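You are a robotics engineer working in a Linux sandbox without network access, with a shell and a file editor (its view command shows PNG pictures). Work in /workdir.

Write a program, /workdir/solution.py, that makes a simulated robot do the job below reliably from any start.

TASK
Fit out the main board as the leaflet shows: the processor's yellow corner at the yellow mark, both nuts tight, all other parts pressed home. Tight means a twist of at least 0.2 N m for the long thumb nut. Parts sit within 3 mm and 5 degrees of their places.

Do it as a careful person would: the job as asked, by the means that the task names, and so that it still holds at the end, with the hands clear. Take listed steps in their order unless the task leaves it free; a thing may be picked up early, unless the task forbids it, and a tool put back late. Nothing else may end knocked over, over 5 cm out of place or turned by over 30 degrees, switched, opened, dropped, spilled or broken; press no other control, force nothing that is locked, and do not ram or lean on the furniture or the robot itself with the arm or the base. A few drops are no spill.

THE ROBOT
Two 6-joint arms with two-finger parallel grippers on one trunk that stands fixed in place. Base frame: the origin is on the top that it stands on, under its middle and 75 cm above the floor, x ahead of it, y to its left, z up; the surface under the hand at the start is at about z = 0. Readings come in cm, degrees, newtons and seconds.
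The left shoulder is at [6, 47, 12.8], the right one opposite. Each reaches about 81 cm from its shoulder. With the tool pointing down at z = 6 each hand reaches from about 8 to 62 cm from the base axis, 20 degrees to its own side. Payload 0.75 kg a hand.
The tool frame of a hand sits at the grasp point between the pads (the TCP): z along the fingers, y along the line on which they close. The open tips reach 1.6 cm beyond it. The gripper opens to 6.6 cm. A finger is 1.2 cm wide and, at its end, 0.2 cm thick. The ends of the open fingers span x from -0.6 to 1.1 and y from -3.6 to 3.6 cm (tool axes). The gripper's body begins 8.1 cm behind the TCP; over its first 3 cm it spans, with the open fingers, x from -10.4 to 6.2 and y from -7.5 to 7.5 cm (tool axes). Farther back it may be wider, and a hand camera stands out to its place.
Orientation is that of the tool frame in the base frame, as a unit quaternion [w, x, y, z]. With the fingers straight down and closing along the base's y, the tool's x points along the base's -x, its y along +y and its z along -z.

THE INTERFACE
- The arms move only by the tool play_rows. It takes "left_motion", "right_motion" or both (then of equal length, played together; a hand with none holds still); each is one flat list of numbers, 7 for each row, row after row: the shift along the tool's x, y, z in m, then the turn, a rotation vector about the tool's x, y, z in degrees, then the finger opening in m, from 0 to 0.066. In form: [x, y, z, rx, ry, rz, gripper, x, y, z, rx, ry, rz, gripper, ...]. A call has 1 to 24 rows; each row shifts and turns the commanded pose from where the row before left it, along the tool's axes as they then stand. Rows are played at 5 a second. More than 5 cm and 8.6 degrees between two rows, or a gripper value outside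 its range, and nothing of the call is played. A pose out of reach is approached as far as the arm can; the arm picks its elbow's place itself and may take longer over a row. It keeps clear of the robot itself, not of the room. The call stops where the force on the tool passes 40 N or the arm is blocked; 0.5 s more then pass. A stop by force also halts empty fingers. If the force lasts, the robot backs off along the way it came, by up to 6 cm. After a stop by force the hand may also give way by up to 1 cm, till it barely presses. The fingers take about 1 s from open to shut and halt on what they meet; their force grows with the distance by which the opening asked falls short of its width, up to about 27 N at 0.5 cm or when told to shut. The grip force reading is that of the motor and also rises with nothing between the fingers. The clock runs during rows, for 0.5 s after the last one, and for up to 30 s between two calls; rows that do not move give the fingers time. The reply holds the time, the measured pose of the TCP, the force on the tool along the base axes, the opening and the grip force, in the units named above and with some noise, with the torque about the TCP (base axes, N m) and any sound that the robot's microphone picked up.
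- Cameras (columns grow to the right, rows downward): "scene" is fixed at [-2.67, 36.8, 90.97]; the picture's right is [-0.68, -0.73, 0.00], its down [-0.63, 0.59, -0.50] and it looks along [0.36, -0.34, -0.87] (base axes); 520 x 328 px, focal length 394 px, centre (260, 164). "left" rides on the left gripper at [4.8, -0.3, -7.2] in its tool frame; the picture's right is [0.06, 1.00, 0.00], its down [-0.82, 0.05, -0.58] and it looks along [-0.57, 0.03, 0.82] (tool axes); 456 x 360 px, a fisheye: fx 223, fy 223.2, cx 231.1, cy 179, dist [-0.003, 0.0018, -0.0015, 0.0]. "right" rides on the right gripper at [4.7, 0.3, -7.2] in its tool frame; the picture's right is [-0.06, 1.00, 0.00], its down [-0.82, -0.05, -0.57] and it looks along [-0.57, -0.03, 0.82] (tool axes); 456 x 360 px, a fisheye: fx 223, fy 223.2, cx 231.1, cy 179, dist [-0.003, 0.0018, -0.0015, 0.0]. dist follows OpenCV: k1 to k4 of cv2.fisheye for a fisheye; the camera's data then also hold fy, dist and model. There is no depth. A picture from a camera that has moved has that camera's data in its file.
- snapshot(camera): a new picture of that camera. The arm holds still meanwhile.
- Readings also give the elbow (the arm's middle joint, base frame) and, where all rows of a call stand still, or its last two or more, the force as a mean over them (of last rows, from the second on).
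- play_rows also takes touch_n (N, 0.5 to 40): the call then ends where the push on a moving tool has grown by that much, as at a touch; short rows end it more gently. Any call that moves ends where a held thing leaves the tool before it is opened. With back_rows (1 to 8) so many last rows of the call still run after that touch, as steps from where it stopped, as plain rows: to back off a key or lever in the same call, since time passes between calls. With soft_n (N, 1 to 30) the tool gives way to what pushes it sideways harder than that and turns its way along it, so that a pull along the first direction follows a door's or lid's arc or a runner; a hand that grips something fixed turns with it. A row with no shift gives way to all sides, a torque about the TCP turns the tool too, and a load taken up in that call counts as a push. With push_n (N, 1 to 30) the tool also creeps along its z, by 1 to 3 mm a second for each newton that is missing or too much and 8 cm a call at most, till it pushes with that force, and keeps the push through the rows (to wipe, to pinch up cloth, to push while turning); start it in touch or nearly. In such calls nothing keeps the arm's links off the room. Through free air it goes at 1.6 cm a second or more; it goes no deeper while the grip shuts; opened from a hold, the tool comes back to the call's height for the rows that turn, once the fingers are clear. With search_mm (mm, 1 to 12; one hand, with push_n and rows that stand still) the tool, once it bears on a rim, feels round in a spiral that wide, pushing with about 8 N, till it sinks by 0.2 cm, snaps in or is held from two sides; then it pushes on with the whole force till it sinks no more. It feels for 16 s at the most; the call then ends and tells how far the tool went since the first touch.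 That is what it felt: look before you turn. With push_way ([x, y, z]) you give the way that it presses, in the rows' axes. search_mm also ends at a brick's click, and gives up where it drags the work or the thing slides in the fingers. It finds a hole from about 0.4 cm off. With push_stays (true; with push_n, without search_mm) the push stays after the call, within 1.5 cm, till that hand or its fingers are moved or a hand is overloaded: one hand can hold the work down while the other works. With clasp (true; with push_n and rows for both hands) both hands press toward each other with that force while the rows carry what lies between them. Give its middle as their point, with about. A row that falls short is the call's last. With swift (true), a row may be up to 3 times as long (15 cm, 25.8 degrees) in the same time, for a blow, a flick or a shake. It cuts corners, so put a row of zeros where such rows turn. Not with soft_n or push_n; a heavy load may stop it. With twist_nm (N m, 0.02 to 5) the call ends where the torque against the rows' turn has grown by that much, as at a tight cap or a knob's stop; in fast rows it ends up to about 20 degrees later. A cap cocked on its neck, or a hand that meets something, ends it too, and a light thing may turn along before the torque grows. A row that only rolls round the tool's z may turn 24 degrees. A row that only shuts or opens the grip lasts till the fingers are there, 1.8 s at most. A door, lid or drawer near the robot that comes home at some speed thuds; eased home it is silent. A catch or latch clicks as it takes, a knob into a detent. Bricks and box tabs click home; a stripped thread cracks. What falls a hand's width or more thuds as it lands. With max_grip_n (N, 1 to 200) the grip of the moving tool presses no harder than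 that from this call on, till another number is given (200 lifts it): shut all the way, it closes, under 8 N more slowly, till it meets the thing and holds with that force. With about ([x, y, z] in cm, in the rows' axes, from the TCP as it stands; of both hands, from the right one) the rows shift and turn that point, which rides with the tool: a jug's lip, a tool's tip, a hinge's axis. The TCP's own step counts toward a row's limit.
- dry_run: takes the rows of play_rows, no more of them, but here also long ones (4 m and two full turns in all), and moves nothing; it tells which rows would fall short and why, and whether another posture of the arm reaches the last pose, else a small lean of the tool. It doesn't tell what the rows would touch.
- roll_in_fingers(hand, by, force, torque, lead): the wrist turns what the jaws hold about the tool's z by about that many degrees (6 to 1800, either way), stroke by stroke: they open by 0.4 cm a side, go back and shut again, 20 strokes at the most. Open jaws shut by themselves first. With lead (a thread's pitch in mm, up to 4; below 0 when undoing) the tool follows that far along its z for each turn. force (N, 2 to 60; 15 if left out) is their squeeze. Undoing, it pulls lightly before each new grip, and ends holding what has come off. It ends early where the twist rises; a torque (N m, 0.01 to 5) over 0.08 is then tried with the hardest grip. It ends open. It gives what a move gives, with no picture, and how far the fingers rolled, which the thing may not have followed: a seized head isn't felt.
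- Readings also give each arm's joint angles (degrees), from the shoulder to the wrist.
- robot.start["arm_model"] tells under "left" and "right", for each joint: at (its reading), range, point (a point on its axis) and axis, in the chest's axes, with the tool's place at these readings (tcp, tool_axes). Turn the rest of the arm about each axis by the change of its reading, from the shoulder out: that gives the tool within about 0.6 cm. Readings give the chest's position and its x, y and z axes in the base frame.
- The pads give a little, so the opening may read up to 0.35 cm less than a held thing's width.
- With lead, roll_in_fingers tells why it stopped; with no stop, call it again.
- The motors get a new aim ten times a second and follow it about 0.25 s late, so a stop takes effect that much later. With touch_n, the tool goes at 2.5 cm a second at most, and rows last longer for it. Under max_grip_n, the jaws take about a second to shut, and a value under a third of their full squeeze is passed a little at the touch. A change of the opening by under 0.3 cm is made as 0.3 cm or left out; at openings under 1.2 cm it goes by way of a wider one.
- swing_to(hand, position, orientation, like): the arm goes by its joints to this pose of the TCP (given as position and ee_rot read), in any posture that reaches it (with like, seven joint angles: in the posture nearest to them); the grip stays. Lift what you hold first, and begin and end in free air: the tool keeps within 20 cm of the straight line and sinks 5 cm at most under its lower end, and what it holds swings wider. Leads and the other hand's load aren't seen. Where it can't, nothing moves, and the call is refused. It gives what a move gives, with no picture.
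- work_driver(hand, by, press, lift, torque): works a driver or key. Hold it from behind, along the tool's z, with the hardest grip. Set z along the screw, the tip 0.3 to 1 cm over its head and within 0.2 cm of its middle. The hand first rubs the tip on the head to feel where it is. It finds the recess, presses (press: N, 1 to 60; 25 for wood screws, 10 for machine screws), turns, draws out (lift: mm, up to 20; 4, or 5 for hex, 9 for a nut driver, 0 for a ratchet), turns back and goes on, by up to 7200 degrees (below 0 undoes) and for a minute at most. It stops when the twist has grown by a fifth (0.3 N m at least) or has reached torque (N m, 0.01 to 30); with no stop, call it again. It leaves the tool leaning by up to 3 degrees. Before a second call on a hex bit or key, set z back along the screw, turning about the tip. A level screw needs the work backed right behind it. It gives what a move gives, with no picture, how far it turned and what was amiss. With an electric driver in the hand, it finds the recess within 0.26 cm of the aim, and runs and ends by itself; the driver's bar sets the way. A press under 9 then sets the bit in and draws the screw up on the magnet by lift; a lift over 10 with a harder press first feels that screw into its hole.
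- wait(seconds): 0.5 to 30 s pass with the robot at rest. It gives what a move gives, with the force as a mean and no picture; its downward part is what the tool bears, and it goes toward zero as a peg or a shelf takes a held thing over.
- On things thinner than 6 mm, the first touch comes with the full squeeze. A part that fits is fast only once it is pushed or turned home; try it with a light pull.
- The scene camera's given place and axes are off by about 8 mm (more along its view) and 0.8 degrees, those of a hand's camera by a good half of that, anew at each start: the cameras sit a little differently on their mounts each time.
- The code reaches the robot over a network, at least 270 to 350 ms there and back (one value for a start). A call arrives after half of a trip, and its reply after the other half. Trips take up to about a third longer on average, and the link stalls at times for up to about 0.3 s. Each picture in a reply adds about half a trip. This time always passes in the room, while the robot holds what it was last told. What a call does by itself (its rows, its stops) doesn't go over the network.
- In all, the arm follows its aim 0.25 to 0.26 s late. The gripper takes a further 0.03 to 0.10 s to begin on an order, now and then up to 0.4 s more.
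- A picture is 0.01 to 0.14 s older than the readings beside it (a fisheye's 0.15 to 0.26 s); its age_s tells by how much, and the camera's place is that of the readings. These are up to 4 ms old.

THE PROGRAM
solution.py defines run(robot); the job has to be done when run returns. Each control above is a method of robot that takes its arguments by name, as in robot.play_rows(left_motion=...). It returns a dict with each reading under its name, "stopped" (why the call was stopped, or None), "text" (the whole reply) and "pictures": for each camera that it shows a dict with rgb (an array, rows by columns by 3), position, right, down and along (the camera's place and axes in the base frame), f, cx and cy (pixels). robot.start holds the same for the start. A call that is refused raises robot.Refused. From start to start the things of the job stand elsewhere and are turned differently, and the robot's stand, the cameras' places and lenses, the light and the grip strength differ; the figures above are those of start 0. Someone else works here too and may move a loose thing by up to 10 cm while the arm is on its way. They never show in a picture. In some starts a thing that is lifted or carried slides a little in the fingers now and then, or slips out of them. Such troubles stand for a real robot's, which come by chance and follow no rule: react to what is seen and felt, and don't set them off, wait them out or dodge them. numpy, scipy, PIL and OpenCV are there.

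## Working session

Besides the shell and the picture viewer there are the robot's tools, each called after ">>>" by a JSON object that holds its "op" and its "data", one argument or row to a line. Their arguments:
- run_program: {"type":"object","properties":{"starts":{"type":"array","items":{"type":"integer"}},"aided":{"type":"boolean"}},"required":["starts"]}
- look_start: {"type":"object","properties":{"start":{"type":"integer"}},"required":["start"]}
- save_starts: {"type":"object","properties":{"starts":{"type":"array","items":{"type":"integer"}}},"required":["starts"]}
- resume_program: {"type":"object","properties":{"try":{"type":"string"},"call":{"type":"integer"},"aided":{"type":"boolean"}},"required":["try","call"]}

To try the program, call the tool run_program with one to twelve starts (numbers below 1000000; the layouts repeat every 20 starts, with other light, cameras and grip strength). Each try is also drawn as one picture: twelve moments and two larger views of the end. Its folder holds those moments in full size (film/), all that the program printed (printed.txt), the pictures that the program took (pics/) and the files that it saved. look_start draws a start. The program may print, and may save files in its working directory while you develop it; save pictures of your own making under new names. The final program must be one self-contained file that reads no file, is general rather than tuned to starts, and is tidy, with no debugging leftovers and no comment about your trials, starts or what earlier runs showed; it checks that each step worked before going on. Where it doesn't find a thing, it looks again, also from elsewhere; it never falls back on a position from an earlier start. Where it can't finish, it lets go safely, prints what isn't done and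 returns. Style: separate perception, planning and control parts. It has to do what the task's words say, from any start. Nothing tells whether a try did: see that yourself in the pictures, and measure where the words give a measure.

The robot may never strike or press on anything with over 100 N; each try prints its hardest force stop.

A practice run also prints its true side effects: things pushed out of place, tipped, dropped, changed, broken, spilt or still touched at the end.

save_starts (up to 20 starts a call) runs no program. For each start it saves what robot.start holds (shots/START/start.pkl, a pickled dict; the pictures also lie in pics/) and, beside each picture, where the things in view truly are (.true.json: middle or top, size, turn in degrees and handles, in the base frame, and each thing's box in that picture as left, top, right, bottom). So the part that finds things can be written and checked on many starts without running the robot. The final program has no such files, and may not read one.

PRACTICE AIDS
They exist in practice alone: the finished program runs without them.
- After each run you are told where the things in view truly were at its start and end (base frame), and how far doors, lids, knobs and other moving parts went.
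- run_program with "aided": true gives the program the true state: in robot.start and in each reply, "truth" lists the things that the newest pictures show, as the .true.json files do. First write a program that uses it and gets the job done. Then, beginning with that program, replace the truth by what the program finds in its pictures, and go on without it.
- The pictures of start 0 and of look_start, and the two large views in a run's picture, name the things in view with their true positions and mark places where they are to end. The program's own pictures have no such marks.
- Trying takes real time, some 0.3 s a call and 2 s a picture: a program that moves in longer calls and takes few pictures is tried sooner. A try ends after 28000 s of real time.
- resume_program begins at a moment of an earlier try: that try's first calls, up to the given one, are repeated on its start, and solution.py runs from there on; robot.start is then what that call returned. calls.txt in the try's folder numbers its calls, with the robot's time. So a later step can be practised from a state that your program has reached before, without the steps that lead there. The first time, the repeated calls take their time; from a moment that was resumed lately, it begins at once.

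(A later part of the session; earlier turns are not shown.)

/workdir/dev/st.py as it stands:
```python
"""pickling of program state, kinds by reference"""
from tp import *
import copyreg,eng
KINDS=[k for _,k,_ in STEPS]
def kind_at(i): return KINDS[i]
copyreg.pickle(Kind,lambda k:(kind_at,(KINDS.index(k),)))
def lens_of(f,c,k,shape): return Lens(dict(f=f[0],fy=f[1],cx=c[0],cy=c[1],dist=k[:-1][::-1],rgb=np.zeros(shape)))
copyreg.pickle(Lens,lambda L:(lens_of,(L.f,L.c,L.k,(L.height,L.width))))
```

```bash
cd /workdir/src; cat f_scene.py j_room.py k_grasps.py l_plan.py
```

```text
# ======================================================================================
# Perception: what stands where
# ======================================================================================

CELL, CORNER, CELLS = 0.1, np.array([-36.0, -56.0]), (740, 1120)


def cell_of(points):
    index = ((points[..., :2] - CORNER) / CELL + 0.5).astype(np.int32)
    return np.clip(index[..., 0], 0, CELLS[0] - 1), np.clip(index[..., 1], 0, CELLS[1] - 1)


def raise_heights(heights, solid, M):
    """Draws the top of a solid into a map of heights."""
    for piece in solid.pieces:
        corners, normals = apply(M, piece.corners), piece.normals @ M[:3, :3].T
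        (i0, j0), (i1, j1) = cell_of(corners.min(0)), cell_of(corners.max(0))
        x, y = CORNER[0] + CELL * np.arange(i0, i1 + 1)[:, None], CORNER[1] + CELL * np.arange(j0, j1 + 1)
        top, bottom = np.full((len(x), len(y)), corners[:, 2].max()), np.full((len(x), len(y)), -1e3)
        for normal, offset in zip(normals, piece.offsets + normals @ M[:3, 3] + 0.01):
            z = (offset - normal[0] * x - normal[1] * y) / (normal[2] if abs(normal[2]) > 1e-5 else 1e-5)
            top, bottom = (top, np.maximum(bottom, z)) if normal[2] < -1e-5 else (np.minimum(top, z), bottom)
        window = heights[i0:i1 + 1, j0:j1 + 1]
        window[:] = np.where(top >= bottom, np.maximum(window, top), window)
    return heights


class Tints:
    """Pixels as brightness and two hues, ready to be compared with colours."""

    def __init__(self, rgb):
        self.level, self.a, self.b = np.moveaxis(rgb @ OPPONENT.T.astype(np.float32), -1, 0)
        clipped = np.maximum(rgb.max(-1) - 225, 0)
        self.weight = (2.5 + 0.01 * self.level + 0.075 * np.hypot(self.a, self.b) + 0.1 * clipped) ** -2

    def unlike(self, colour, darkest=0.4):
        """Squared error of each pixel against a colour, in any light from darkest on and with some sheen."""
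        level, a, b = np.moveaxis(np.asarray(colour, np.float32) @ OPPONENT.T.astype(np.float32), -1, 0)
        light = (level * self.level / 400 + (a * self.a + b * self.b) * self.weight) / (level ** 2 / 400 + (a * a + b * b) * self.weight)
        light = np.clip(light, darkest, 1.2)
        sheen = self.level - light * level
        return (sheen / np.where(sheen > 0, 22, 10)) ** 2 + ((self.a - light * a) ** 2 + (self.b - light * b) ** 2) * self.weight


@dataclass(eq=False)
class Part:
    """What is known of a part.

    pose: None while it is missing. place: where to look for it. views: those taken since it last moved.
    hints: poses that it may well have. ghosts: places where it seemed to be, and the fingers met nothing.
    sure: its pose is beyond doubt. fast: it has been snapped or screwed home. misses: how often it has missed its seat.
    step: the step that it has done."""
    kind: Kind
    pose: np.ndarray = None
    place: np.ndarray = None
    views: list = field(default_factory=list)
    hints: dict = field(default_factory=dict)
    ghosts: list = field(default_factory=list)
    sure: bool = False
    fast: bool = False
    misses: int = 0
    step: str = None

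    def middle(self):
        return apply(self.pose, self.kind.middle())

    def doubt(self):
        """Notes that the part may have moved."""
        self.place, self.views, self.sure = self.middle(), [], False

    def lose(self):
        self.doubt()
        self.place[2], self.hints["last"], self.pose = min(self.place[2], BOARD_TOP), self.pose, None


class Scene:
    """The parts, and the heights of everything else that a hand could meet."""

    def __init__(self):
        self.parts = [Part(kind) for _, kind, _ in STEPS]
        self.floor = raise_heights(np.zeros(CELLS, np.float32), KIT, np.eye(4))
        self.open_ground = cv2.dilate((self.floor[::5, ::5] > 0).astype(np.uint8), np.ones((21, 21))) > 0
        self.blanket = 7.0
        self.clutter = self.clutter_heights()

    def bodies(self, without=None):
        return [(part.kind.solid, part.pose) for part in self.parts if part.pose is not None and part is not without]

    def clutter_heights(self):
        """Wherever a wide patch of ground is not known to be open, something is taken to stand: steep in front, sheer at its sides."""
        closed = cv2.morphologyEx((~self.open_ground).astype(np.uint8), cv2.MORPH_OPEN, np.ones((19, 19)))
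        inward = cv2.distanceTransform(np.repeat(closed, 8, axis=1), cv2.DIST_L2, 5)[:, 4::8] * 5 * CELL
        return cv2.resize(np.minimum(1.8 * inward, 26), CELLS[::-1])

    def map_ground(self, views, base):
        """Marks as open the ground where the views show bare table; the robot's base stands at the given pose."""
        x, y = (CORNER[k] + CELL * np.arange(2, CELLS[k], 5) for k in (0, 1))
        ground = np.dstack(np.meshgrid(x, y, [0.0], indexing="ij"))
        votes = np.zeros(ground.shape[:2])
        for view in views:
            pixels = view.project(ground)
            near = np.linalg.norm(ground - view.pose[:3, 3], axis=-1) < 2.6 * view.pose[2, 3]
            bare = view.shows(pixels) & near & (Tints(view.sample(pixels)).unlike(TABLE, 0.55) < 9)
            votes += cv2.morphologyEx(bare.astype(np.uint8), cv2.MORPH_OPEN, np.ones((3, 3)))
        mat = cv2.dilate((self.floor[2::5, 2::5] > 0).astype(np.uint8), np.ones((5, 5))) > 0
        patches = cv2.connectedComponents(((votes > 0) | mat).astype(np.uint8), connectivity=4)[1]
        self.open_ground = patches == patches[mat][0]
        self.blanket, self.clutter = 0.0, raise_heights(self.clutter_heights(), STANDS, base)

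    def heights(self, without=None):
        heights = self.floor.copy()
        for solid, M in self.bodies(without):
            raise_heights(heights, solid, M)
        return heights
# ======================================================================================
# Planning: free space, routes and viewpoints
# ======================================================================================


def hand_points():
    """Points on the hand's skin: place with the fingers shut, the way each moves as they open, and its grade of margin."""
    rows = []
    for back in (0, 0.3, 0.6, 1.0, 1.5, 2.1, 2.8, 3.6, 4.6, 5.8, 7.0, 8.2, 9.2):
        x0, x1, y0, y1 = (np.interp(back, TIP[2] - FINGER[:, 0], FINGER[:, k]) for k in range(1, 5))
        grade = 1 + np.searchsorted([1.2, 3.0, 5.0], back)
        rows += [(x, s * y, TIP[2] - back, s, grade) for x in np.linspace(x0, x1, 5) for y in (y0, y1) for s in (-1, 1)]
    rows = np.array(rows + [(*point, 0, 5) for point in Solid(HAND_BODY, 2.4).points], np.float32)
    return rows[:, :3], rows[:, 3], rows[:, 4].astype(int)


HAND_POINTS, HAND_SIDES, HAND_GRADES = hand_points()


def skin(poses, openings):
    """The hand's points for an array of tool poses with their openings."""
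    poses = poses.astype(np.float32)
    points = HAND_POINTS @ np.swapaxes(poses[:, :3, :3], 1, 2) + poses[:, None, :3, 3]
    half = np.broadcast_to(openings, len(poses)).astype(np.float32) / 2
    return points + (half[:, None] * HAND_SIDES)[..., None] * poses[:, None, :3, 1]


class Room:
    """The heights of what is in the way, widened by several grades of margin."""

    MARGINS = np.array([0, 0.1, 0.2, 0.4, 0.7, 1.2, 1.8, 2.4])

    def __init__(self, scene, without=None):
        levels = [np.maximum(np.maximum(scene.heights(without), scene.clutter), scene.blanket)]
        for step in np.round(np.diff(self.MARGINS) / CELL).astype(int):
            levels.append(cv2.dilate(levels[-1], cv2.getStructuringElement(cv2.MORPH_ELLIPSE, (2 * step + 1,) * 2)))
        self.levels = np.array(levels)

    def gap(self, points, grades):
        """How high each point is above what lies within its margin."""
        return points[..., 2] - self.levels[(grades, *cell_of(points))]

    def hand_gap(self, poses, openings, wider=0):
        gaps = [(self.gap(skin(poses[k:k + 500], np.broadcast_to(openings, len(poses))[k:k + 500]), HAND_GRADES + wider)
                 - 0.6 * self.MARGINS[HAND_GRADES - 1]).min(1) for k in range(0, len(poses), 500)]
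        return np.concatenate(gaps + [[]])

    def opening_for(self, tool, grasp, most):
        """How far the fingers should open round a part, with the tool at a pose: by the most leeway that there is room for."""
        for leeway, wider in ((1.8, 1), (1.3, 1), (LEEWAY, 0)):
            if leeway <= most and self.hand_gap(tool[None], grasp.openings(leeway), wider)[0] > 0:
                return grasp.openings(leeway)[0]
        return grasp.openings(SCANT)[0]

    def in_sight(self, eyes, target, beyond):
        """Whether lines from the eyes to a target stay free till they are within a given distance of it."""
        lines = target + unit(eyes - target)[:, None] * np.linspace(beyond, beyond + 10, 40)[:, None]
        return self.gap(lines, 1).min(1) > 0


def between_postures(path, step=0.03):
    return np.vstack([np.linspace(a, b, 2 + int(np.abs((b - a) * [1, 1, 1, 0.5, 0.5, 0.25]).max() / step))[1:]
                      for a, b in zip(path, path[1:])])


def route(eyes, room, side, start, goal, opening, load=None):
    """Postures that lead from start to goal, with the arm raised at the shoulder as far as is needed.

    load: the points, in the tool's frame, of what the hand holds."""
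    def gaps(postures):
        poses = eyes.tool(side, postures)
        gap = room.hand_gap(poses, opening, 2)
        if load is not None:
            gap = np.minimum(gap, room.gap(load @ np.swapaxes(poses[:, :3, :3], 1, 2) + poses[:, None, :3, 3], 4).min(1))
        return gap

    def lifts(q):
        raised = q - np.radians([0, 2, 4, 7, 11, 16, 23, 32])[:, None] * np.eye(6)[1]
        return list(raised[gaps(raised) > 1.0]) or [raised[-1]]

    best, best_gap = None, -np.inf
    ups, downs = lifts(start), lifts(goal)
    for k in range(max(len(ups), len(downs))):
        up, down = ups[min(k, len(ups) - 1)], downs[min(k, len(downs) - 1)]
        gap = gaps(between_postures([up, down])).min()
        if gap > best_gap:
            best, best_gap = [up, down, goal], gap
        if gap > 1.0:
            break
    return best


def viewpoint(eyes, room, side, start, target, distance, taken, rng, steep=0.6, size=2.0):
    """A posture from which the hand's camera sees the target, near to start and from a way not yet taken, or None."""
    count, mount = 1500, eyes.calibration.mount(side)
    poses = np.tile(np.eye(4), (count, 1, 1))
    lean = Rotation.from_rotvec(np.c_[rng.normal(0, 0.45, (count, 2)), np.zeros(count)]).as_matrix()
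    poses[:, :3, :3] = lean @ about(2, rng.uniform(-np.pi, np.pi, count)) @ DOWN
    sight = unit(np.c_[rng.uniform(-0.2, 0.2, count), rng.uniform(-0.4, -0.1, count), np.ones(count)]) @ mount[:3, :3].T
    ranges = distance * rng.uniform(0.95, 1.35, count)
    poses[:, :3, 3] = target - np.einsum("nij,nj->ni", poses[:, :3, :3], mount[:3, 3] + sight * ranges[:, None])
    postures, cameras = eyes.posture(side, poses), (poses @ mount)[:, :3, 3]
    ways = unit(cameras - target)
    usable = np.flatnonzero((eyes.calibration.chains[side].margin(postures) > 4) & (ways[:, 2] > 0.35))
    usable = usable[(room.hand_gap(poses[usable], WIDEST, 2) > 1.2) & room.in_sight(cameras[usable], target, size)]
    if not len(usable):
        return None
    novelty = np.min([np.linalg.norm(ways - way, axis=1) for way in taken] + [np.full(count, 0.9)], axis=0)
    score = novelty + steep * ways[:, 2] - ranges / distance - 0.08 * np.abs(postures - start).max(1)
    return postures[usable[score[usable].argmax()]]
# ======================================================================================
# Planning: ways to hold a part
# ======================================================================================

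LEEWAY, SCANT = 0.8, 0.45
NUT_GRIP = 2.75
NEAR_TIPS = HAND_GRADES <= 3
PAD = np.array([(x, 0, TIP[2] - back) for x in np.linspace(-0.05, 0.75, 5) for back in np.arange(0.05, 1.5, 0.15)])


@dataclass
class Grasps:
    """Poses of the tool in a part's frame, with the widths between the fingers and what each grasp costs."""
    poses: np.ndarray
    widths: np.ndarray
    costs: np.ndarray

    def __len__(self):
        return len(self.widths)

    def __getitem__(self, index):
        return Grasps(self.poses[index], self.widths[index], self.costs[index])

    def openings(self, leeway=LEEWAY):
        return np.minimum(self.widths + leeway, WIDEST)

    def turned(self, symmetries):
        """These grasps for each of the part's symmetries, one after the other."""
        count = len(symmetries)
        return Grasps((symmetries[:, None] @ self.poses).reshape(-1, 4, 4), np.tile(self.widths, count), np.tile(self.costs, count))


def clearances(solid, points):
    return solid.clearance(points.reshape(-1, 3)).reshape(points.shape[:-1])


def pad_contact(solid, poses, widths):
    """The share of the worse pad that lies on the part."""
    pads = PAD + np.multiply.outer(np.outer(widths / 2 - 0.1, [-1, 1]), Y)[:, :, None]
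    points = np.einsum("nij,nspj->nspi", poses[:, :3, :3], pads) + poses[:, None, None, :3, 3]
    return (clearances(solid, points) < 0.03).mean(2).min(1)


@functools.cache
def grasps_of(kind):
    rows = []
    for (middle, axis, width), sign, degrees, bite in itertools.product(kind.grips, (-1, 1), range(0, 360, 15), (-0.3, 0, 0.25, 0.55, 0.9)):
        along = turn(axis, degrees) @ (Y if abs(axis[2]) > 0.9 else -Z)
        R = np.c_[np.cross(sign * axis, along), sign * axis, along]
        rows.append((pose(R, middle + bite * along - R @ TIP), width))
    poses, widths = (np.array(column) for column in zip(*rows))
    contact = pad_contact(kind.solid, poses, widths)
    free = (clearances(kind.solid, skin(poses, widths + 0.2)) - 0.6 * (HAND_GRADES == 5)).min(1) > 0.07
    costs = 0.25 / (contact + 0.1)
    if kind is BEEPER:
        sight = unit(TIP - CAMERA_PLACE) @ np.swapaxes(poses[:, :3, :3], 1, 2)
        costs += 1.5 * (sight[:, 2] < -0.7) * (poses[:, 2, 2] > -0.95)
    return Grasps(poses, widths, costs)[free & (contact > 0.07)]


def slips_off(kind, grasps, ways):
    """Whether the opened fingers come off the part without touching it, along the given ways in its frame."""
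    points = skin(grasps.poses, grasps.openings())[:, NEAR_TIPS]
    ways = np.broadcast_to(ways, (len(grasps), 3))[:, None]
    return np.min([clearances(kind.solid, points + d * ways).min(1) for d in (0.25, 0.5, 0.8, 1.2, 1.8, 2.6)], axis=0) > 0.12


def hand_balls(grasps):
    """Middles of balls that cover the hand, in the part's frame, and their radii."""
    rows = []
    for back in (0.35, 1.1, 2.0, 3.1, 4.5, 6.2, 8.2):
        x0, x1, y0, y1 = (np.interp(back, TIP[2] - FINGER[:, 0], FINGER[:, k]) for k in range(1, 5))
        rows += [((x0 + x1) / 2, s * (y0 + y1) / 2, TIP[2] - back, s, 0.55 * (x1 - x0)) for s in (-1, 1)]
    rows += [(0, y, -9, 0, 3.4) for y in (-5.5, 0, 5.5)] + [(0, 0, z, 0, 4.5) for z in (-14, -20)]
    rows = np.array(rows + [(5.3, 0, -8.5, 0, 2), (-9, 0, -12, 0, 3.6), (-5.5, 0, -12.5, 0, 3)], np.float32)
    local = rows[:, :3] + np.outer(grasps.widths / 2 + 0.4, rows[:, 3])[..., None] * Y
    return (local @ np.swapaxes(grasps.poses[:, :3, :3], 1, 2) + grasps.poses[:, None, :3, 3]).astype(np.float32), rows[:, 4]


def hands_gap(first, second):
    """How far apart two hands stay, for pairs of grasps on one part."""
    (a, radii), (b, _) = hand_balls(first), hand_balls(second)
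    squares = (a ** 2).sum(2)[:, :, None] + (b ** 2).sum(2)[:, None] - 2 * a @ np.swapaxes(b, 1, 2)
    return (np.sqrt(np.maximum(squares, 0)) - 1.1 * (radii[:, None] + radii)).min((1, 2))
# ======================================================================================
# Planning: from where a part lies to its seat
# ======================================================================================


def other(side):
    return SIDES[1 - SIDES.index(side)]


def free_spots(room, radius):
    """Level, open places to set a part down on: the best one of each of a few zones."""
    heights, step = room.levels[0, ::5, ::5], 5 * CELL
    x, y = np.meshgrid(*(CORNER[k] + step * np.arange(heights.shape[k]) for k in (0, 1)), indexing="ij")

    def highest(image, reach):
        return cv2.dilate(image, cv2.getStructuringElement(cv2.MORPH_ELLIPSE, (2 * round(reach / step) + 1,) * 2))

    tops = room.levels[3, ::5, ::5]
    level = (highest(tops, radius + 0.5) + highest(-heights, radius + 1.0) < 0.05) & (heights < MAT_TOP + 0.05)
    crowd = sum(np.clip(highest(tops, reach) - heights - 0.5 * (reach - 2), 0, 3) / reach for reach in (2.5, 4, 6, 9))
    spots = []
    for x0, y0 in ((-20, 0), (-17, 20), (-17, -20), (2, 24), (2, -24)):
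        score = np.where(level, crowd + 0.04 * np.hypot(x - x0, y - y0), np.inf)
        best = np.unravel_index(score.argmin(), score.shape)
        spots += [np.array([x[best], y[best], heights[best]])] if score[best] < 2 else []
    return spots


@dataclass
class Move:
    """What to do next: the action, the pose of the part for it, and the hand and grasp that take it there or over."""
    cost: float
    action: str
    site: np.ndarray
    side: str
    grasp: Grasps


class Planner:
    """Finds the cheapest way to a part's seat: straight there, or with changes of grasp on the table or between the hands."""

    STAGING, HANDOVER = 2.0, 3.0

    def __init__(self, eyes, scene, part, seat, whim):
        """whim gives random extra costs, so that a new attempt need not repeat a failed one."""
        self.eyes, self.kind, self.room = eyes, part.kind, Room(scene, part)
        self.seat, self.symmetries, self.grasps = seat, part.kind.symmetries(), grasps_of(part.kind)
        self.own = {side: self.grasps.costs + whim(len(self.grasps)) for side in SIDES}
        self.values = {side: self.own[side] + self.seat_costs(side, self.grasps).min(0) for side in SIDES}
        self.stages, self.takers = [], None

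    def site_costs(self, side, sites, grasps, scant=False):
        """What it costs to grip or let go at sites that are tilted alike, by site, symmetry and grasp.

        scant: the fingers open less, and the margins round the hand shrink."""
        turned, up, chain = grasps.turned(self.symmetries), sites[0][2, :3], self.eyes.calibration.chains[side]
        costs = np.full((len(sites), len(turned)), np.inf)
        askew = 0.72 if len(sites) == 1 else 0.14 if self.kind.rolls() else 0.25
        usable = np.flatnonzero((turned.poses[:, :3, 2] @ up < -0.45) & (np.abs(turned.poses[:, :3, 1] @ up) < askew))
        usable = usable[slips_off(self.kind, turned[usable], up)] if len(usable) else usable
        tools = np.asarray(sites)[:, None] @ turned.poses[usable]
        margin = np.minimum(*(chain.margin(self.eyes.posture(side, shift(height * Z) @ tools)) for height in (0, 3)))
        i, j = np.nonzero(margin > 1)
        gap = self.room.hand_gap(tools[i, j], turned.openings(SCANT if scant else LEEWAY)[usable[j]], -scant)
        i, j, gap = i[gap > 0], j[gap > 0], gap[gap > 0]
        gap = np.minimum(gap, self.room.hand_gap(tools[i, j], turned.widths[usable[j]], -scant))
        cramped = self.room.hand_gap(tools[i, j], turned.openings()[usable[j]], 1) < 0
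        lean = np.arccos(-tools[i, j, 2, 2].clip(-1, 1)) ** 2 + 4 * tools[i, j, 2, 1] ** 2
        cost = 1.5 * np.exp(-margin[i, j] / 7) + 0.8 * (1 - gap / 0.2).clip(0) + 0.7 * cramped + 0.4 * lean
        costs[i, usable[j]] = np.where(gap > 0, cost, np.inf)
        return costs.reshape(len(sites), len(self.symmetries), len(grasps))

    def eased_costs(self, side, sites, grasps, ways):
        """The least cost over several ways: how far above the site, whether with scant room, and what that adds."""
        return np.min([self.site_costs(side, shift(lift * Z) @ sites, grasps, scant) + extra for lift, scant, extra in ways], axis=0)

    def seat_costs(self, side, grasps):
        """What it costs to put the part in, by symmetry and grasp. Pressing does the last of the way."""
        lean = np.degrees(np.arccos(-grasps.poses[:, 2, 2].clip(-1, 1)))
        tips = grasps.poses[:, :3, :3] @ TIP + grasps.poses[:, :3, 3]
        costs = 1.0 * (lean / 45) ** 2 + 0.3 * np.linalg.norm(tips[:, :2], axis=1) + 4 * grasps.poses[:, 2, 1] ** 2
        if self.kind is NUT:
            costs = np.where((lean < 8) & (grasps.widths > 2), costs, np.inf)
        ways = [(0, False, 0), (0.25, False, 0.4)]
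        if len(grasps) == 1:
            ways.append((0.6 if self.kind is PROCESSOR else 0.3, True, 1))
        return costs + self.eased_costs(side, [self.seat], grasps, ways)[0]

    def meetings(self, side, givers):
        """Costs of handing the part over in the air, by giver and taker; and for a single giver its poses, by taker."""
        takers, first = self.takers, SIDES.index(side)
        cosine = givers.poses[:, :3, 2] @ takers.poses[:, :3, 2].T
        costs, sites = np.full(cosine.shape, np.inf), np.zeros((len(takers), 4, 4))
        i, j = np.nonzero((cosine < 0.3) & (cosine > -0.6) & slips_off(self.kind, givers, -givers.poses[:, :3, 2])[:, None])
        gap = np.concatenate([hands_gap(givers[i[k:k + 2000]], takers[j[k:k + 2000]]) for k in range(0, len(i), 2000)] + [[]])
        i, j, gap = i[gap > 0.1], j[gap > 0.1], gap[gap > 0.1]
        a, b = givers.poses[i, :3, 2], takers.poses[j, :3, 2]
        up, left = -unit(a + b), unit(b - a) * (1 - 2 * first)
        axes = np.stack([np.cross(left, up), left, up], 1)
        for pitch, roll in itertools.product((0, -25), (0, -18, 18)):
            M = np.tile(np.eye(4), (len(i), 1, 1))
            M[:, :3, :3] = turn(Y, pitch) @ turn(X, roll) @ axes
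            M[:, :3, 3] = np.array([28, 0, 19]) - M[:, :3, :3] @ self.kind.middle()
            M = self.eyes.calibration.base() @ M
            margin = np.minimum(*(self.eyes.calibration.chains[s].margin(self.eyes.posture(s, M @ G))
                                  for s, G in ((side, givers.poses[i]), (other(side), takers.poses[j]))))
            cost = np.where(margin > 10, self.HANDOVER + 3 * np.exp(-margin / 10) + (1 - gap / 0.8).clip(0), np.inf)
            better = cost < costs[i, j]
            costs[i[better], j[better]], sites[j[better]] = cost[better], M[better]
        return costs, sites

    def widen(self):
        """Takes changes of grasp into the reckoning."""
        kind, grasps = self.kind, self.grasps
        spots = free_spots(self.room, np.linalg.norm(kind.solid.high - kind.middle()))
        for rest in kind.rests if spots else []:
            sites = np.array([shift(spot) @ pose(turn(Z, yaw)) @ rest for spot in spots
                              for yaw in range(0, 360 // (kind.turns if abs(rest[2, 2]) > 0.99 else 1), 45)])
            self.stages.append((sites, self.STAGING + (0.15 / kind.firmness(rest[:3, :3])) ** 2 * (not kind.rolls()), None))
        tables = [{side: self.site_costs(side, sites, grasps).min(1) for side in SIDES} for sites, _, _ in self.stages]
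        firm = (np.abs(grasps.poses[:, :3, 2]).max(1) > 0.99) & (kind is not PROCESSOR)
        self.taking = np.flatnonzero(firm & slips_off(kind, grasps, -grasps.poses[:, :3, 2]) & (grasps.costs < 1.5))
        some = self.symmetries[::max(1, kind.turns // 4)]
        self.takers, self.taking = grasps[self.taking].turned(some), np.tile(self.taking, len(some))
        pairs = {side: self.meetings(side, grasps)[0] if len(self.takers) else np.zeros((len(grasps), 0)) for side in SIDES}
        for _ in range(3):
            self.stages = [(sites, cost, np.min([(table[s] + self.values[s]).min(1) for s in SIDES], axis=0))
                           for (sites, cost, _), table in zip(self.stages, tables)]
            for side in SIDES:
                ways = [(table[side] + onward[:, None]).min(0) + cost for (_, cost, onward), table in zip(self.stages, tables)]
                ways.append((pairs[side] + self.values[other(side)][self.taking]).min(1, initial=np.inf))
                self.values[side] = np.minimum(self.values[side], self.own[side] + np.min(ways, axis=0))

    def best(self, moves, good):
        """The cheapest of the moves that a function lists, looking at changes of grasp only if none is good."""
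        move = min(moves(), key=lambda m: m.cost)
        if move.cost > good and self.takers is None:
            self.widen()
            move = min(moves(), key=lambda m: m.cost)
        return move if np.isfinite(move.cost) else None

    def pick(self, site):
        """How to take up the part where it lies."""
        tables = {side: self.eased_costs(side, [site], self.grasps, [(0, False, 0), (0, True, 2.5)])[0] for side in SIDES}

        def moves():
            for side in SIDES:
                total = tables[side] + self.values[side]
                s, g = np.unravel_index(total.argmin(), total.shape)
                yield Move(total[s, g], "pick", site @ self.symmetries[s], side, self.grasps[[g]])

        return self.best(moves, 5.0)

    def fasten(self):
        """How to reach the part in its seat: round a nut's head, or with both fingertips spread along the top of any other."""
        kind, nut, poses = self.kind, self.kind is NUT, []
        size = kind.solid.high - kind.solid.low
        along = 90 * (size[0] > size[1] + 0.1)
        width, height = (2.4, NUT_GRIP) if nut else (np.clip(size[:2].max() - 1.0, 0, 5.4), kind.solid.high[2])
        for yaw, lean in itertools.product(range(0, 360, 15 if kind.rolls() else 360 // max(kind.turns, 2)), (0,) if nut else (0, -15, 15, -30, 30)):
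            R = turn(Z, along + yaw) @ DOWN @ turn(Y, lean)
            lowest = TIP - 0.5 * np.sign(R[2, 0].round(3)) * X
            poses.append(pose(R, height * Z - R @ lowest))
        touches = Grasps(np.array(poses), np.full(len(poses), width), np.zeros(len(poses)))
        costs = np.array([self.site_costs(side, [self.seat], touches, not nut)[0, 0] for side in SIDES])
        costs += 20 * (1 + touches.poses[:, 2, 2])
        s, t = np.unravel_index(costs.argmin(), costs.shape)
        return Move(costs[s, t], "fasten", self.seat, SIDES[s], touches[[t]]) if np.isfinite(costs[s, t]) else None

    def onward(self, side, grasp, misses):
        """What to do with the part when it is held so, and has missed its seat so often."""
        def moves():
            costs = self.seat_costs(side, grasp)[:, 0] + misses ** 2
            yield Move(costs.min(), "seat", self.seat @ self.symmetries[costs.argmin()], side, grasp)
            for sites, cost, values in self.stages:
                ways = [(0, False, 0), (0.3, False, 0.7), (0.9, True, 4)]
                total = self.eased_costs(side, sites, grasp, ways)[..., 0] + np.minimum(values, 30)[:, None] + cost
                k, s = np.unravel_index(total.argmin(), total.shape)
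                yield Move(total[k, s], "stage", sites[k] @ self.symmetries[s], side, grasp)
            if self.takers is not None and len(self.takers):
                costs, sites = self.meetings(side, grasp)
                total = costs[0] + self.values[other(side)][self.taking]
                k = total.argmin()
                yield Move(total[k], "hand over", sites[k], other(side), self.takers[[k]])

        return self.best(moves, 4.5)
```

```bash
cd /workdir/dev; cat h.py full.py lg.sh; cat eng.py | head -70
```

```text
"""harness: logging proxy, checkpoints"""
from st import *
import eng, traceback, resource
LOG=open('log.txt','a',buffering=1)
def log(*a): print(*a,file=LOG)
CUR={}
class Proxy:
    def __init__(s,robot,n=0): s.r=robot; s.n=n; s.start=robot.start; s.Refused=robot.Refused; s.t=0
    def __getattr__(s,name):
        f=getattr(s.r,name)
        def g(**k):
            t0=time.time(); r=f(**k); CUR[name]=CUR.get(name,0)+time.time()-t0; s.n+=1; s.truth=r.get('truth') or getattr(s,'truth',None); s.last=r; s.t=r.get('time_s',s.t)
            o={a:(len(b)//7 if a.endswith('motion') else b) for a,b in k.items() if a!='push_way'}
            extra=[l for l in r['text'].split('\n') if l.strip() and 'joints allow' not in l and not l.startswith('stopped') and not any(l.startswith(p) for p in ('time_s','left_','right_','chest','stops so far','stopped in'))] if name!='snapshot' else []
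            if extra or r.get('stopped') or 'push_n' in k: log(f'   [{s.n}] {name} {o} {(r.get("stopped") or "").replace("the commanded pose is now the measured one","SYNC")} ',' / '.join(extra)[:400])
            return r
        return g
def checkpoint(W,name,**extra):
    r=W.robot; W.robot=None
    for a in W.arms.values(): a.robot=None; a.reply={k:v for k,v in a.reply.items() if k not in('pictures',)}
    pickle.dump((W,r.n,extra),open(f'cp_{name}.pkl','wb')); log('CHECKPOINT',name,'call',r.n)
    W.robot=r
    for a in W.arms.values(): a.robot=r
def restore(robot,path):
    W,n,extra=pickle.load(open(path,'rb')); W.robot=Proxy(robot,n)
    for a in W.arms.values(): a.robot=W.robot
    return W,extra
def desc(m):
    T=m.site@m.grasp.poses[0]; return f"{m.action[:5]} {m.side[0]} w{m.grasp.widths[0]:.1f} t{np.degrees(np.arccos(-T[2,2])):.0f}{'lo' if T[2,0]<-0.2 else ''} c{m.cost:.1f}"+(f" @{m.site[0,3]:.0f},{m.site[1,3]:.0f} up{m.site[2,:3].round(1).tolist()}" if m.action=='stage' else '')
def fmt(d): return '[%.2f %.2f %.2f | %.1f %.1f %.1f]'%(*d[:3],*np.degrees(d[3:]))
SHOTS=[]
def shot(W,view,part,label):
    SHOTS.append((overlay(view,[(part.kind.solid,part.pose)],surroundings(W.scene,part),2,part.middle(),75 if part.kind.solid.radius<4.5 else 130)[::1],label))
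    ims=[cv2.resize(i,(300,300),interpolation=cv2.INTER_AREA) for i,_ in SHOTS[-1:]]; im=ims[0].copy(); cv2.putText(im,f'{W.robot.n} {label}',(3,13),0,0.45,(255,0,0),1)
    os.makedirs('shots',exist_ok=True); cv2.imwrite(f'shots/{W.robot.n:04d}.png',im[...,::-1]); SHOTS.clear()
_look=Body.look
def look2(self,side):
    v=_look(self,side); CUR['view']=v; CUR['W']=self; return v
Body.look=look2
_confirm=eng.confirm
def tr(W,part):
    T=getattr(W.robot,'truth',None)
    if not T or 'o' not in CUR: return ''
    T=T['things'] if isinstance(T,dict) else T
    c=[t for t in T if KIND.get(NAMES.get(t['name'])) is part.kind]
    if not c: return 'T-'
    t=min(c,key=lambda t:np.linalg.norm(np.array(t['centre'])-CUR['o']-part.middle())); d=part.middle()-np.array(t['centre'])+CUR['o']
    return 'T err[%.2f %.2f %.2f] yaw %d/%.0f tilt %d/%.0f'%(*d,t['yaw'],np.degrees(np.arctan2(part.pose[1,0],part.pose[0,0])),t['tilt'],np.degrees(np.arccos(min(1,part.pose[2,2]))))
START=int(os.getcwd().split('start')[-1]) if 'start' in os.getcwd() else 0
CUR['o']=np.array([37.5,3+{4:-5,5:-5,12:-10,14:-10,17:-10,19:-10,18:10}.get(START%20,0),0])
def dump(tag,scene,part,view,**k):
    os.makedirs('data',exist_ok=True); T=getattr(CUR['W'].robot,'truth',None)
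    pickle.dump(dict(view=view,poses=[p.pose for p in scene.parts],i=scene.parts.index(part),truth=T,o=CUR['o'],**k),open(f"data/{CUR['W'].robot.n:04d}_{tag}.pkl",'wb'))
def confirm2(scene,part,view):
    dump('confirm',scene,part,view); M=part.pose; r=_confirm(scene,part,view); log('  confirm',r,part.sure,'located',view.located,fmt(difference(part.pose,M)),tr(CUR['W'],part)); shot(CUR['W'],view,part,'confirm'); return r
eng.confirm=confirm=confirm2
_update=Hold.update
def update2(self,scene,view,tool):
    dump('held',scene,self.part,view,tool=tool,grasp=self.grasp,cov=self.covariance); r=_update(self,scene,view,tool); log(f'  held {r} sup {self.fit.support:.2f} n {self.fit.count} located {view.located}',fmt(self.change) if r else '',f'w {CUR["W"].arms[self.side].width:.2f}',tr(CUR['W'],self.part)); shot(CUR['W'],view,self.part,'held'); return r
Hold.update=update2
_glide=Body.glide
def glide2(self,side,M,*a,**k):
    _glide(self,side,M,*a,**k); log(f'   glide {self.robot.n} err',fmt(difference(self.tool(side),M)),'F',self.arms[side].reply[side+'_force'])
Body.glide=glide2

def observe(W,side,target,label,n=1,dist=13,half=2.5,taken=None):
    taken=[] if taken is None else taken; ims=[]
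    for i in range(n):
        g=viewpoint(W.eyes,W.room(),side,W.arms[side].q,np.array(target,float),dist,taken,W.rng,-0.5,2.0)
        W.swing(side,g); v=W.look(side); taken.append(unit(v.pose[:3,3]-target)); snap(W,v,target,label,half)
def snap(W,v,target,label,half=2.5):
    im=np.clip(look(v,target,half,300),0,255).astype(np.uint8); cv2.putText(im,f'{W.robot.n} {label}',(3,13),0,0.45,(255,0,0),1)
    os.makedirs('shots',exist_ok=True); cv2.imwrite(f'shots/{W.robot.n:04d}.png',im[...,::-1])

def wrap(cls,name,before=None,after=None):
    f=getattr(cls,name)
    def g(self,*a,**k):
        if before: before(self,*a,**k)
        r=f(self,*a,**k)
        if after: after(self,r,*a,**k)
        return r
    setattr(cls,name,g)
for _n in ('onward','pick','fasten'): wrap(Planner,_n,None,lambda P,m,*a:(log(' >',CUR['W'].robot.n,desc(m) if m else 'NO MOVE'),CUR.update(site=m.site) if m else 0))
def _held(): W=CUR['W']; return fmt(difference(W.hold.carried(W.tool(W.hold.side)),CUR['site'])) if W.hold else ''
def _tip(A): return (apply(CUR['W'].tool(A.side),TIP)-CUR['site'][:3,3]).round(2)
wrap(Fitter,"wriggle",lambda W,s,*a:log('   wriggle from',_held()),lambda W,r,s,*a:log('   wriggled to',_held(),W.arms[W.hold.side].snapped))
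wrap(Arm,'torque',None,lambda A,r:log('   torque %.2f q6 %.0f w %.2f'%(r,np.degrees(A.q[5]),A.width),tr(CUR['W'],CUR['part'])))
wrap(Arm,'bear',None,lambda A,r,g,f:log('   bore',f,'to',_held() or _tip(A),A.snapped))
wrap(Arm,'twist',None,lambda A,r,*a,**k:log('   twist',r,'q6 %.0f'%np.degrees(A.q[5]),_tip(A),'w',A.width,A.reply[A.side+'_ft_torque'][2],tr(CUR['W'],CUR['part'])))
wrap(Body,'trim',None,lambda W,r,side,grip,goal,*a:log('   trim',W.robot.n,fmt(difference(W.tool(side)@inv(grip),goal))))
wrap(Job,'bring_home',lambda W,p,*a:CUR.update(part=p,W=W))
wrap(Body,'locate',lambda W,p:None if p.sure else log(' > locate',W.robot.n,p.place),lambda W,r,p:log('  at',p.middle().round(2),'up',p.pose[2,:3].round(2),p.sure))
wrap(Hands,'close_on',lambda W,side,*a:CUR.update(t0=W.tool(side)),lambda W,r,side,p,g:log('   closed',fmt(difference(CUR['t0'],p.pose@g.poses[0])),'then',fmt(difference(W.tool(side),CUR['t0']))))
SL=[]
_follow=Arm.follow
def follow2(A,path,*a,**k):
    q0=A.q.copy(); r=_follow(A,path,*a,**k)
    if r:
        with open('follow.pkl','ab') as f: pickle.dump((A.robot.n,A.side,q0,np.array(path[-2:]),A.aim.copy(),A.q.copy(),A.bias.copy(),A.chain.load(A.q)),f)
    return r
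Arm.follow=follow2
eng.print=lambda *a:log('!!',CUR['W'].robot.n,*a)
_fp=eng.find_parts
def fp2(scene,parts,views,rng):
    if len(parts)>1: pickle.dump(views,open('views.pkl','wb'))
    _fp(scene,parts,views,rng)
    if len(parts)==1: p=parts[0]; log('   find',len(views),'views',None if p.pose is None else (p.middle().round(2),p.pose[2,:3].round(2),p.sure,tr(CUR['W'],p)))
eng.find_parts=fp2
def steps(W,names=None,first=0):
    for i,(n,k,s) in enumerate(STEPS):
        if i<first or (names and i not in names): continue
        log('STEP',i,n,'call',W.robot.n,'t',W.robot.t,time.strftime('%H:%M:%S'),'rss %d cpu %.0f rows %.0f snap %.0f'%(resource.getrusage(0).ru_maxrss/1024,time.process_time(),CUR.get('play_rows',0),CUR.get('snapshot',0))); checkpoint(W,str(i))
        if not W.install(n,k,shift(s)):
            log('FAILED',n); break
def guarded(f):
    def run(robot):
        try: f(robot)
        except Exception: log(traceback.format_exc())
    return run
import sys; sys.path.insert(0,'/workdir/dev')
from h import *
@guarded
def run(robot):
    W=Job(Proxy(robot)); CUR['W']=W; W.SETBACKS=7
    W.explore(); steps(W)
    for s in SIDES: W.park(s)
    log('END',W.robot.n,W.robot.t,time.strftime('%H:%M:%S'),'rss %d cpu %.0f'%(resource.getrusage(0).ru_maxrss/1024,time.process_time()))
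#!/bin/bash
# usage: lg.sh RUN FROMCALL TOCALL [all]   (compact log)
f=$(ls -d /workdir/runs/$1*|head -1)/log.txt
python3 - "$f" "${2:-0}" "${3:-99999}" "$4" <<'P'
import sys,re
f,a,b,al=sys.argv[1],int(sys.argv[2]),int(sys.argv[3]),sys.argv[4]; n=0
for l in open(f):
    l=l.rstrip(); m=re.match(r'(?: > (?:locate )?|!! |   \[|   glide |   trim |STEP.* call )(\d+)',l)
    if m: n=int(m.group(1))
    if not a<=n<=b or l.startswith('CHECK') or (not al and re.match('   (trim|glide)',l)) or l.startswith('  at '): continue
    for x,y in ((r'stopped in row \d+ \(\w+ hand\): ',''),('play_rows ',''),(r"'\w+_motion': \d+(, )?",''),('located True ',''),('True sup ',''),("'",''),(r' t [\d.]+ \d\d:.*',''),(r'(?<![\d])0\.(\d)',r'.\1'),(r'-\.00?\b','0'),(r'\.00?\b(?!\d)',''),(' +',' '),('located False','noloc'),('True True','ok'),('T err','T'),(r'\{\} ',''),('wriggled to','wr>'),('wriggle from','wr<'),(' False$',''),('the part ','')):
        l=re.sub(x,y,l) if x!=r'\.00?\b(?!\d)' else re.sub(r'(?<=\d)\.0\b(?!\d)','',l).replace(' .00',' 0').replace('[.00','[0')
    print(l[:150])
P
"""exec the src pieces into this namespace, plus dev helpers"""
import glob as _g, pickle, sys, time, os
os.environ.setdefault('OPENBLAS_NUM_THREADS','1'); os.environ.setdefault('OMP_NUM_THREADS','1')
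for _f in sorted(_g.glob('/workdir/src/[a-z]_*.py')): exec(compile(open(_f).read(),_f,'exec'))
sys.path.insert(0,'/workdir/dev')
from show import grid, load, snaps
np.set_printoptions(precision=3,suppress=True,linewidth=170)
def overlay(view,bodies,others=[],scale=3,centre=None,half=60,cols=[(255,0,0),(0,255,0),(255,0,255),(0,255,255)]):
    im=np.clip(view.rgb*view.gain,0,255).astype(np.uint8); o=np.zeros(2)
    if centre is not None:
        c=view.project(np.array(centre,float)) if len(centre)==3 else np.array(centre); o=np.round(c)-half
        im=cv2.warpAffine(im,np.array([[1,0,-o[0]],[0,1,-o[1]]],float),(2*half,2*half))
    im=cv2.resize(im,None,fx=scale,fy=scale,interpolation=cv2.INTER_CUBIC)
    for k,(s,M) in enumerate(bodies):
        e=visible_edges(view,s,M,others+[b for j,b in enumerate(bodies) if j!=k]); uv=(view.project(apply(M,s.points[e.index]))-o+0.5)*scale-0.5
        for u,v in np.round(uv).astype(int):
            if 0<=u<im.shape[1]-1 and 0<=v<im.shape[0]-1: im[v:v+1+(scale>2),u:u+1+(scale>2)]=cols[k%len(cols)]
    return im
def fit_shape(build,P,obs,free,iters=(3,2,2,1.5,1.5),sig=0.1,pose_info=None,spacing=0.15):
    """obs: list of [views, M, others]; poses refined too. P dict is updated."""
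    P0=dict(P)
    for reach in iters:
        S=Solid(build(P),spacing); D=[]
        for k in free:
            c=np.vstack([p.corners for p in build({**P,k:P[k]+0.001})]); d=(c-S.corners)/0.001
            D.append(d[S.ends[:,0]]*(1-S.share)+d[S.ends[:,1]]*S.share)
        D=np.array(D); n=len(free); H=np.eye(n)/sig**2; g=np.array([P0[k]-P[k] for k in free])/sig**2; rs=[]
        for ob in obs:
            views,M,others=ob[:3]
            if pose_info is not None: M=ob[1]=fit_pose(views,S,M,others,pose_info,(reach,reach)).pose
            Hl=np.zeros((n+6,n+6)); gl=np.zeros(n+6)
            for v in views:
                e=visible_edges(v,S,M,others); pts,gr,off,w=measure_edges(v,S,M,e,reach)
                J=np.hstack([np.einsum('knc,nc->nk',D[:,e.index],gr@M[:3,:3]),gr,np.cross(pts-M[:3,3],gr)])
                w=w/(1+(off/(0.4*reach))**2)**2/0.49; Hl+=J.T@(J*w[:,None]); gl+=J.T@(w*off); rs.append(np.abs(off[w>0.1]))
            A=Hl[n:,n:]+(pose_info if pose_info is not None else np.eye(6)*1e12)
            H+=Hl[:n,:n]-Hl[:n,n:]@np.linalg.solve(A,Hl[n:,:n]); g+=gl[:n]-Hl[:n,n:]@np.linalg.solve(A,gl[n:])
        st=np.linalg.solve(H,g)
        for k,s in zip(free,st): P[k]=P[k]+1.3*s
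    sd=np.sqrt(np.diag(np.linalg.inv(H)))
    print('med px',np.median(np.concatenate(rs)).round(3),' '.join(f'{k}={P[k]:.3f}'+('?' if s>0.02 else '') for k,s in zip(free,sd)))
    return P
def ortho(views,x0,x1,y0,y1,z,cell=0.05,ticks=2,best=True):
    """rows: x from x1 (top) down to x0; columns y from y1 (left) to y0"""
    xs=np.arange(x1,x0,-cell); ys=np.arange(y1,y0,-cell); P=np.dstack(np.meshgrid(xs,ys,[z],indexing='ij')); out=np.zeros(P.shape,np.float32); sc=np.full(P.shape[:2],-1e9)
    for v in views:
        uv=v.project(P); d=v.pose[:3,3]-P; r=np.linalg.norm(d,axis=-1); s=np.where(v.shows(uv),(d[...,2]/r)**4/r,-1e9); m=s>sc
        out[m]=v.gain*cv2.remap(v.rgb,uv[...,0].astype(np.float32),uv[...,1].astype(np.float32),cv2.INTER_CUBIC)[m]; sc[m]=s[m]
    out=np.clip(out,0,255).astype(np.uint8)
    for x in np.arange(np.ceil(x0/ticks)*ticks,x1,ticks):
        r=int(round((x1-x)/cell)); cv2.putText(out,f'{x:g}',(0,r+4),0,0.4,(255,0,0),1)
        for y in np.arange(np.ceil(y0/ticks)*ticks,y1,ticks):
            c=int(round((y1-y)/cell)); out[max(r-1,0):r+1,max(c-1,0):c+1]=(255,0,0)
    for y in np.arange(np.ceil(y0/ticks)*ticks,y1,ticks): cv2.putText(out,f'{y:g}',(int((y1-y)/cell)-8,out.shape[0]-3),0,0.4,(255,0,0),1)
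    return out
def save(im,name): cv2.imwrite(f'/workdir/v/{name}.png',np.clip(im,0,255).astype(np.uint8)[...,::-1])
def look(v,c,half=2.0,n=240,up=(0,0,1)):
    c=np.asarray(c,float); a=unit(c-v.pose[:3,3]); u=np.array(up,float)
    if abs(a@u)>0.97: u=np.array([1.,0,0])
    r=unit(np.cross(a,u)); d=np.cross(a,r); g=np.linspace(-half,half,n)
    uv=v.project(c+g[None,:,None]*r+g[:,None,None]*d).astype(np.float32)
    return v.gain*cv2.remap(v.rgb,uv[...,0],uv[...,1],cv2.INTER_CUBIC)
def dump_views(B,name):
    L=B.eyes.lenses
    pickle.dump(dict(lens={s:dict(f=L[s].f[0],fy=L[s].f[1],cx=L[s].c[0],cy=L[s].c[1],dist=L[s].k[:-1][::-1]) for s in SIDES},
      views=[('left' if v.lens is L['left'] else 'right',v.rgb.astype(np.float16),v.pose,np.packbits(v.free),v.located) for v in B.views],cal=(B.eyes.calibration.x,B.eyes.calibration.stand,B.eyes.calibration.mounts,B.eyes.calibration.records)),open(name,'wb'))
def load_views(name):
    D=pickle.load(open(name,'rb')); L={s:Lens({**D['lens'][s],'rgb':D['views'][0][1]}) for s in SIDES}; V=[]
    for s,rgb,M,fr,loc in D['views']:
        v=View(rgb.astype(np.float32),L[s],M,np.unpackbits(fr).reshape(rgb.shape[:2])>0,loc); v.side=s; V.append(v)
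```

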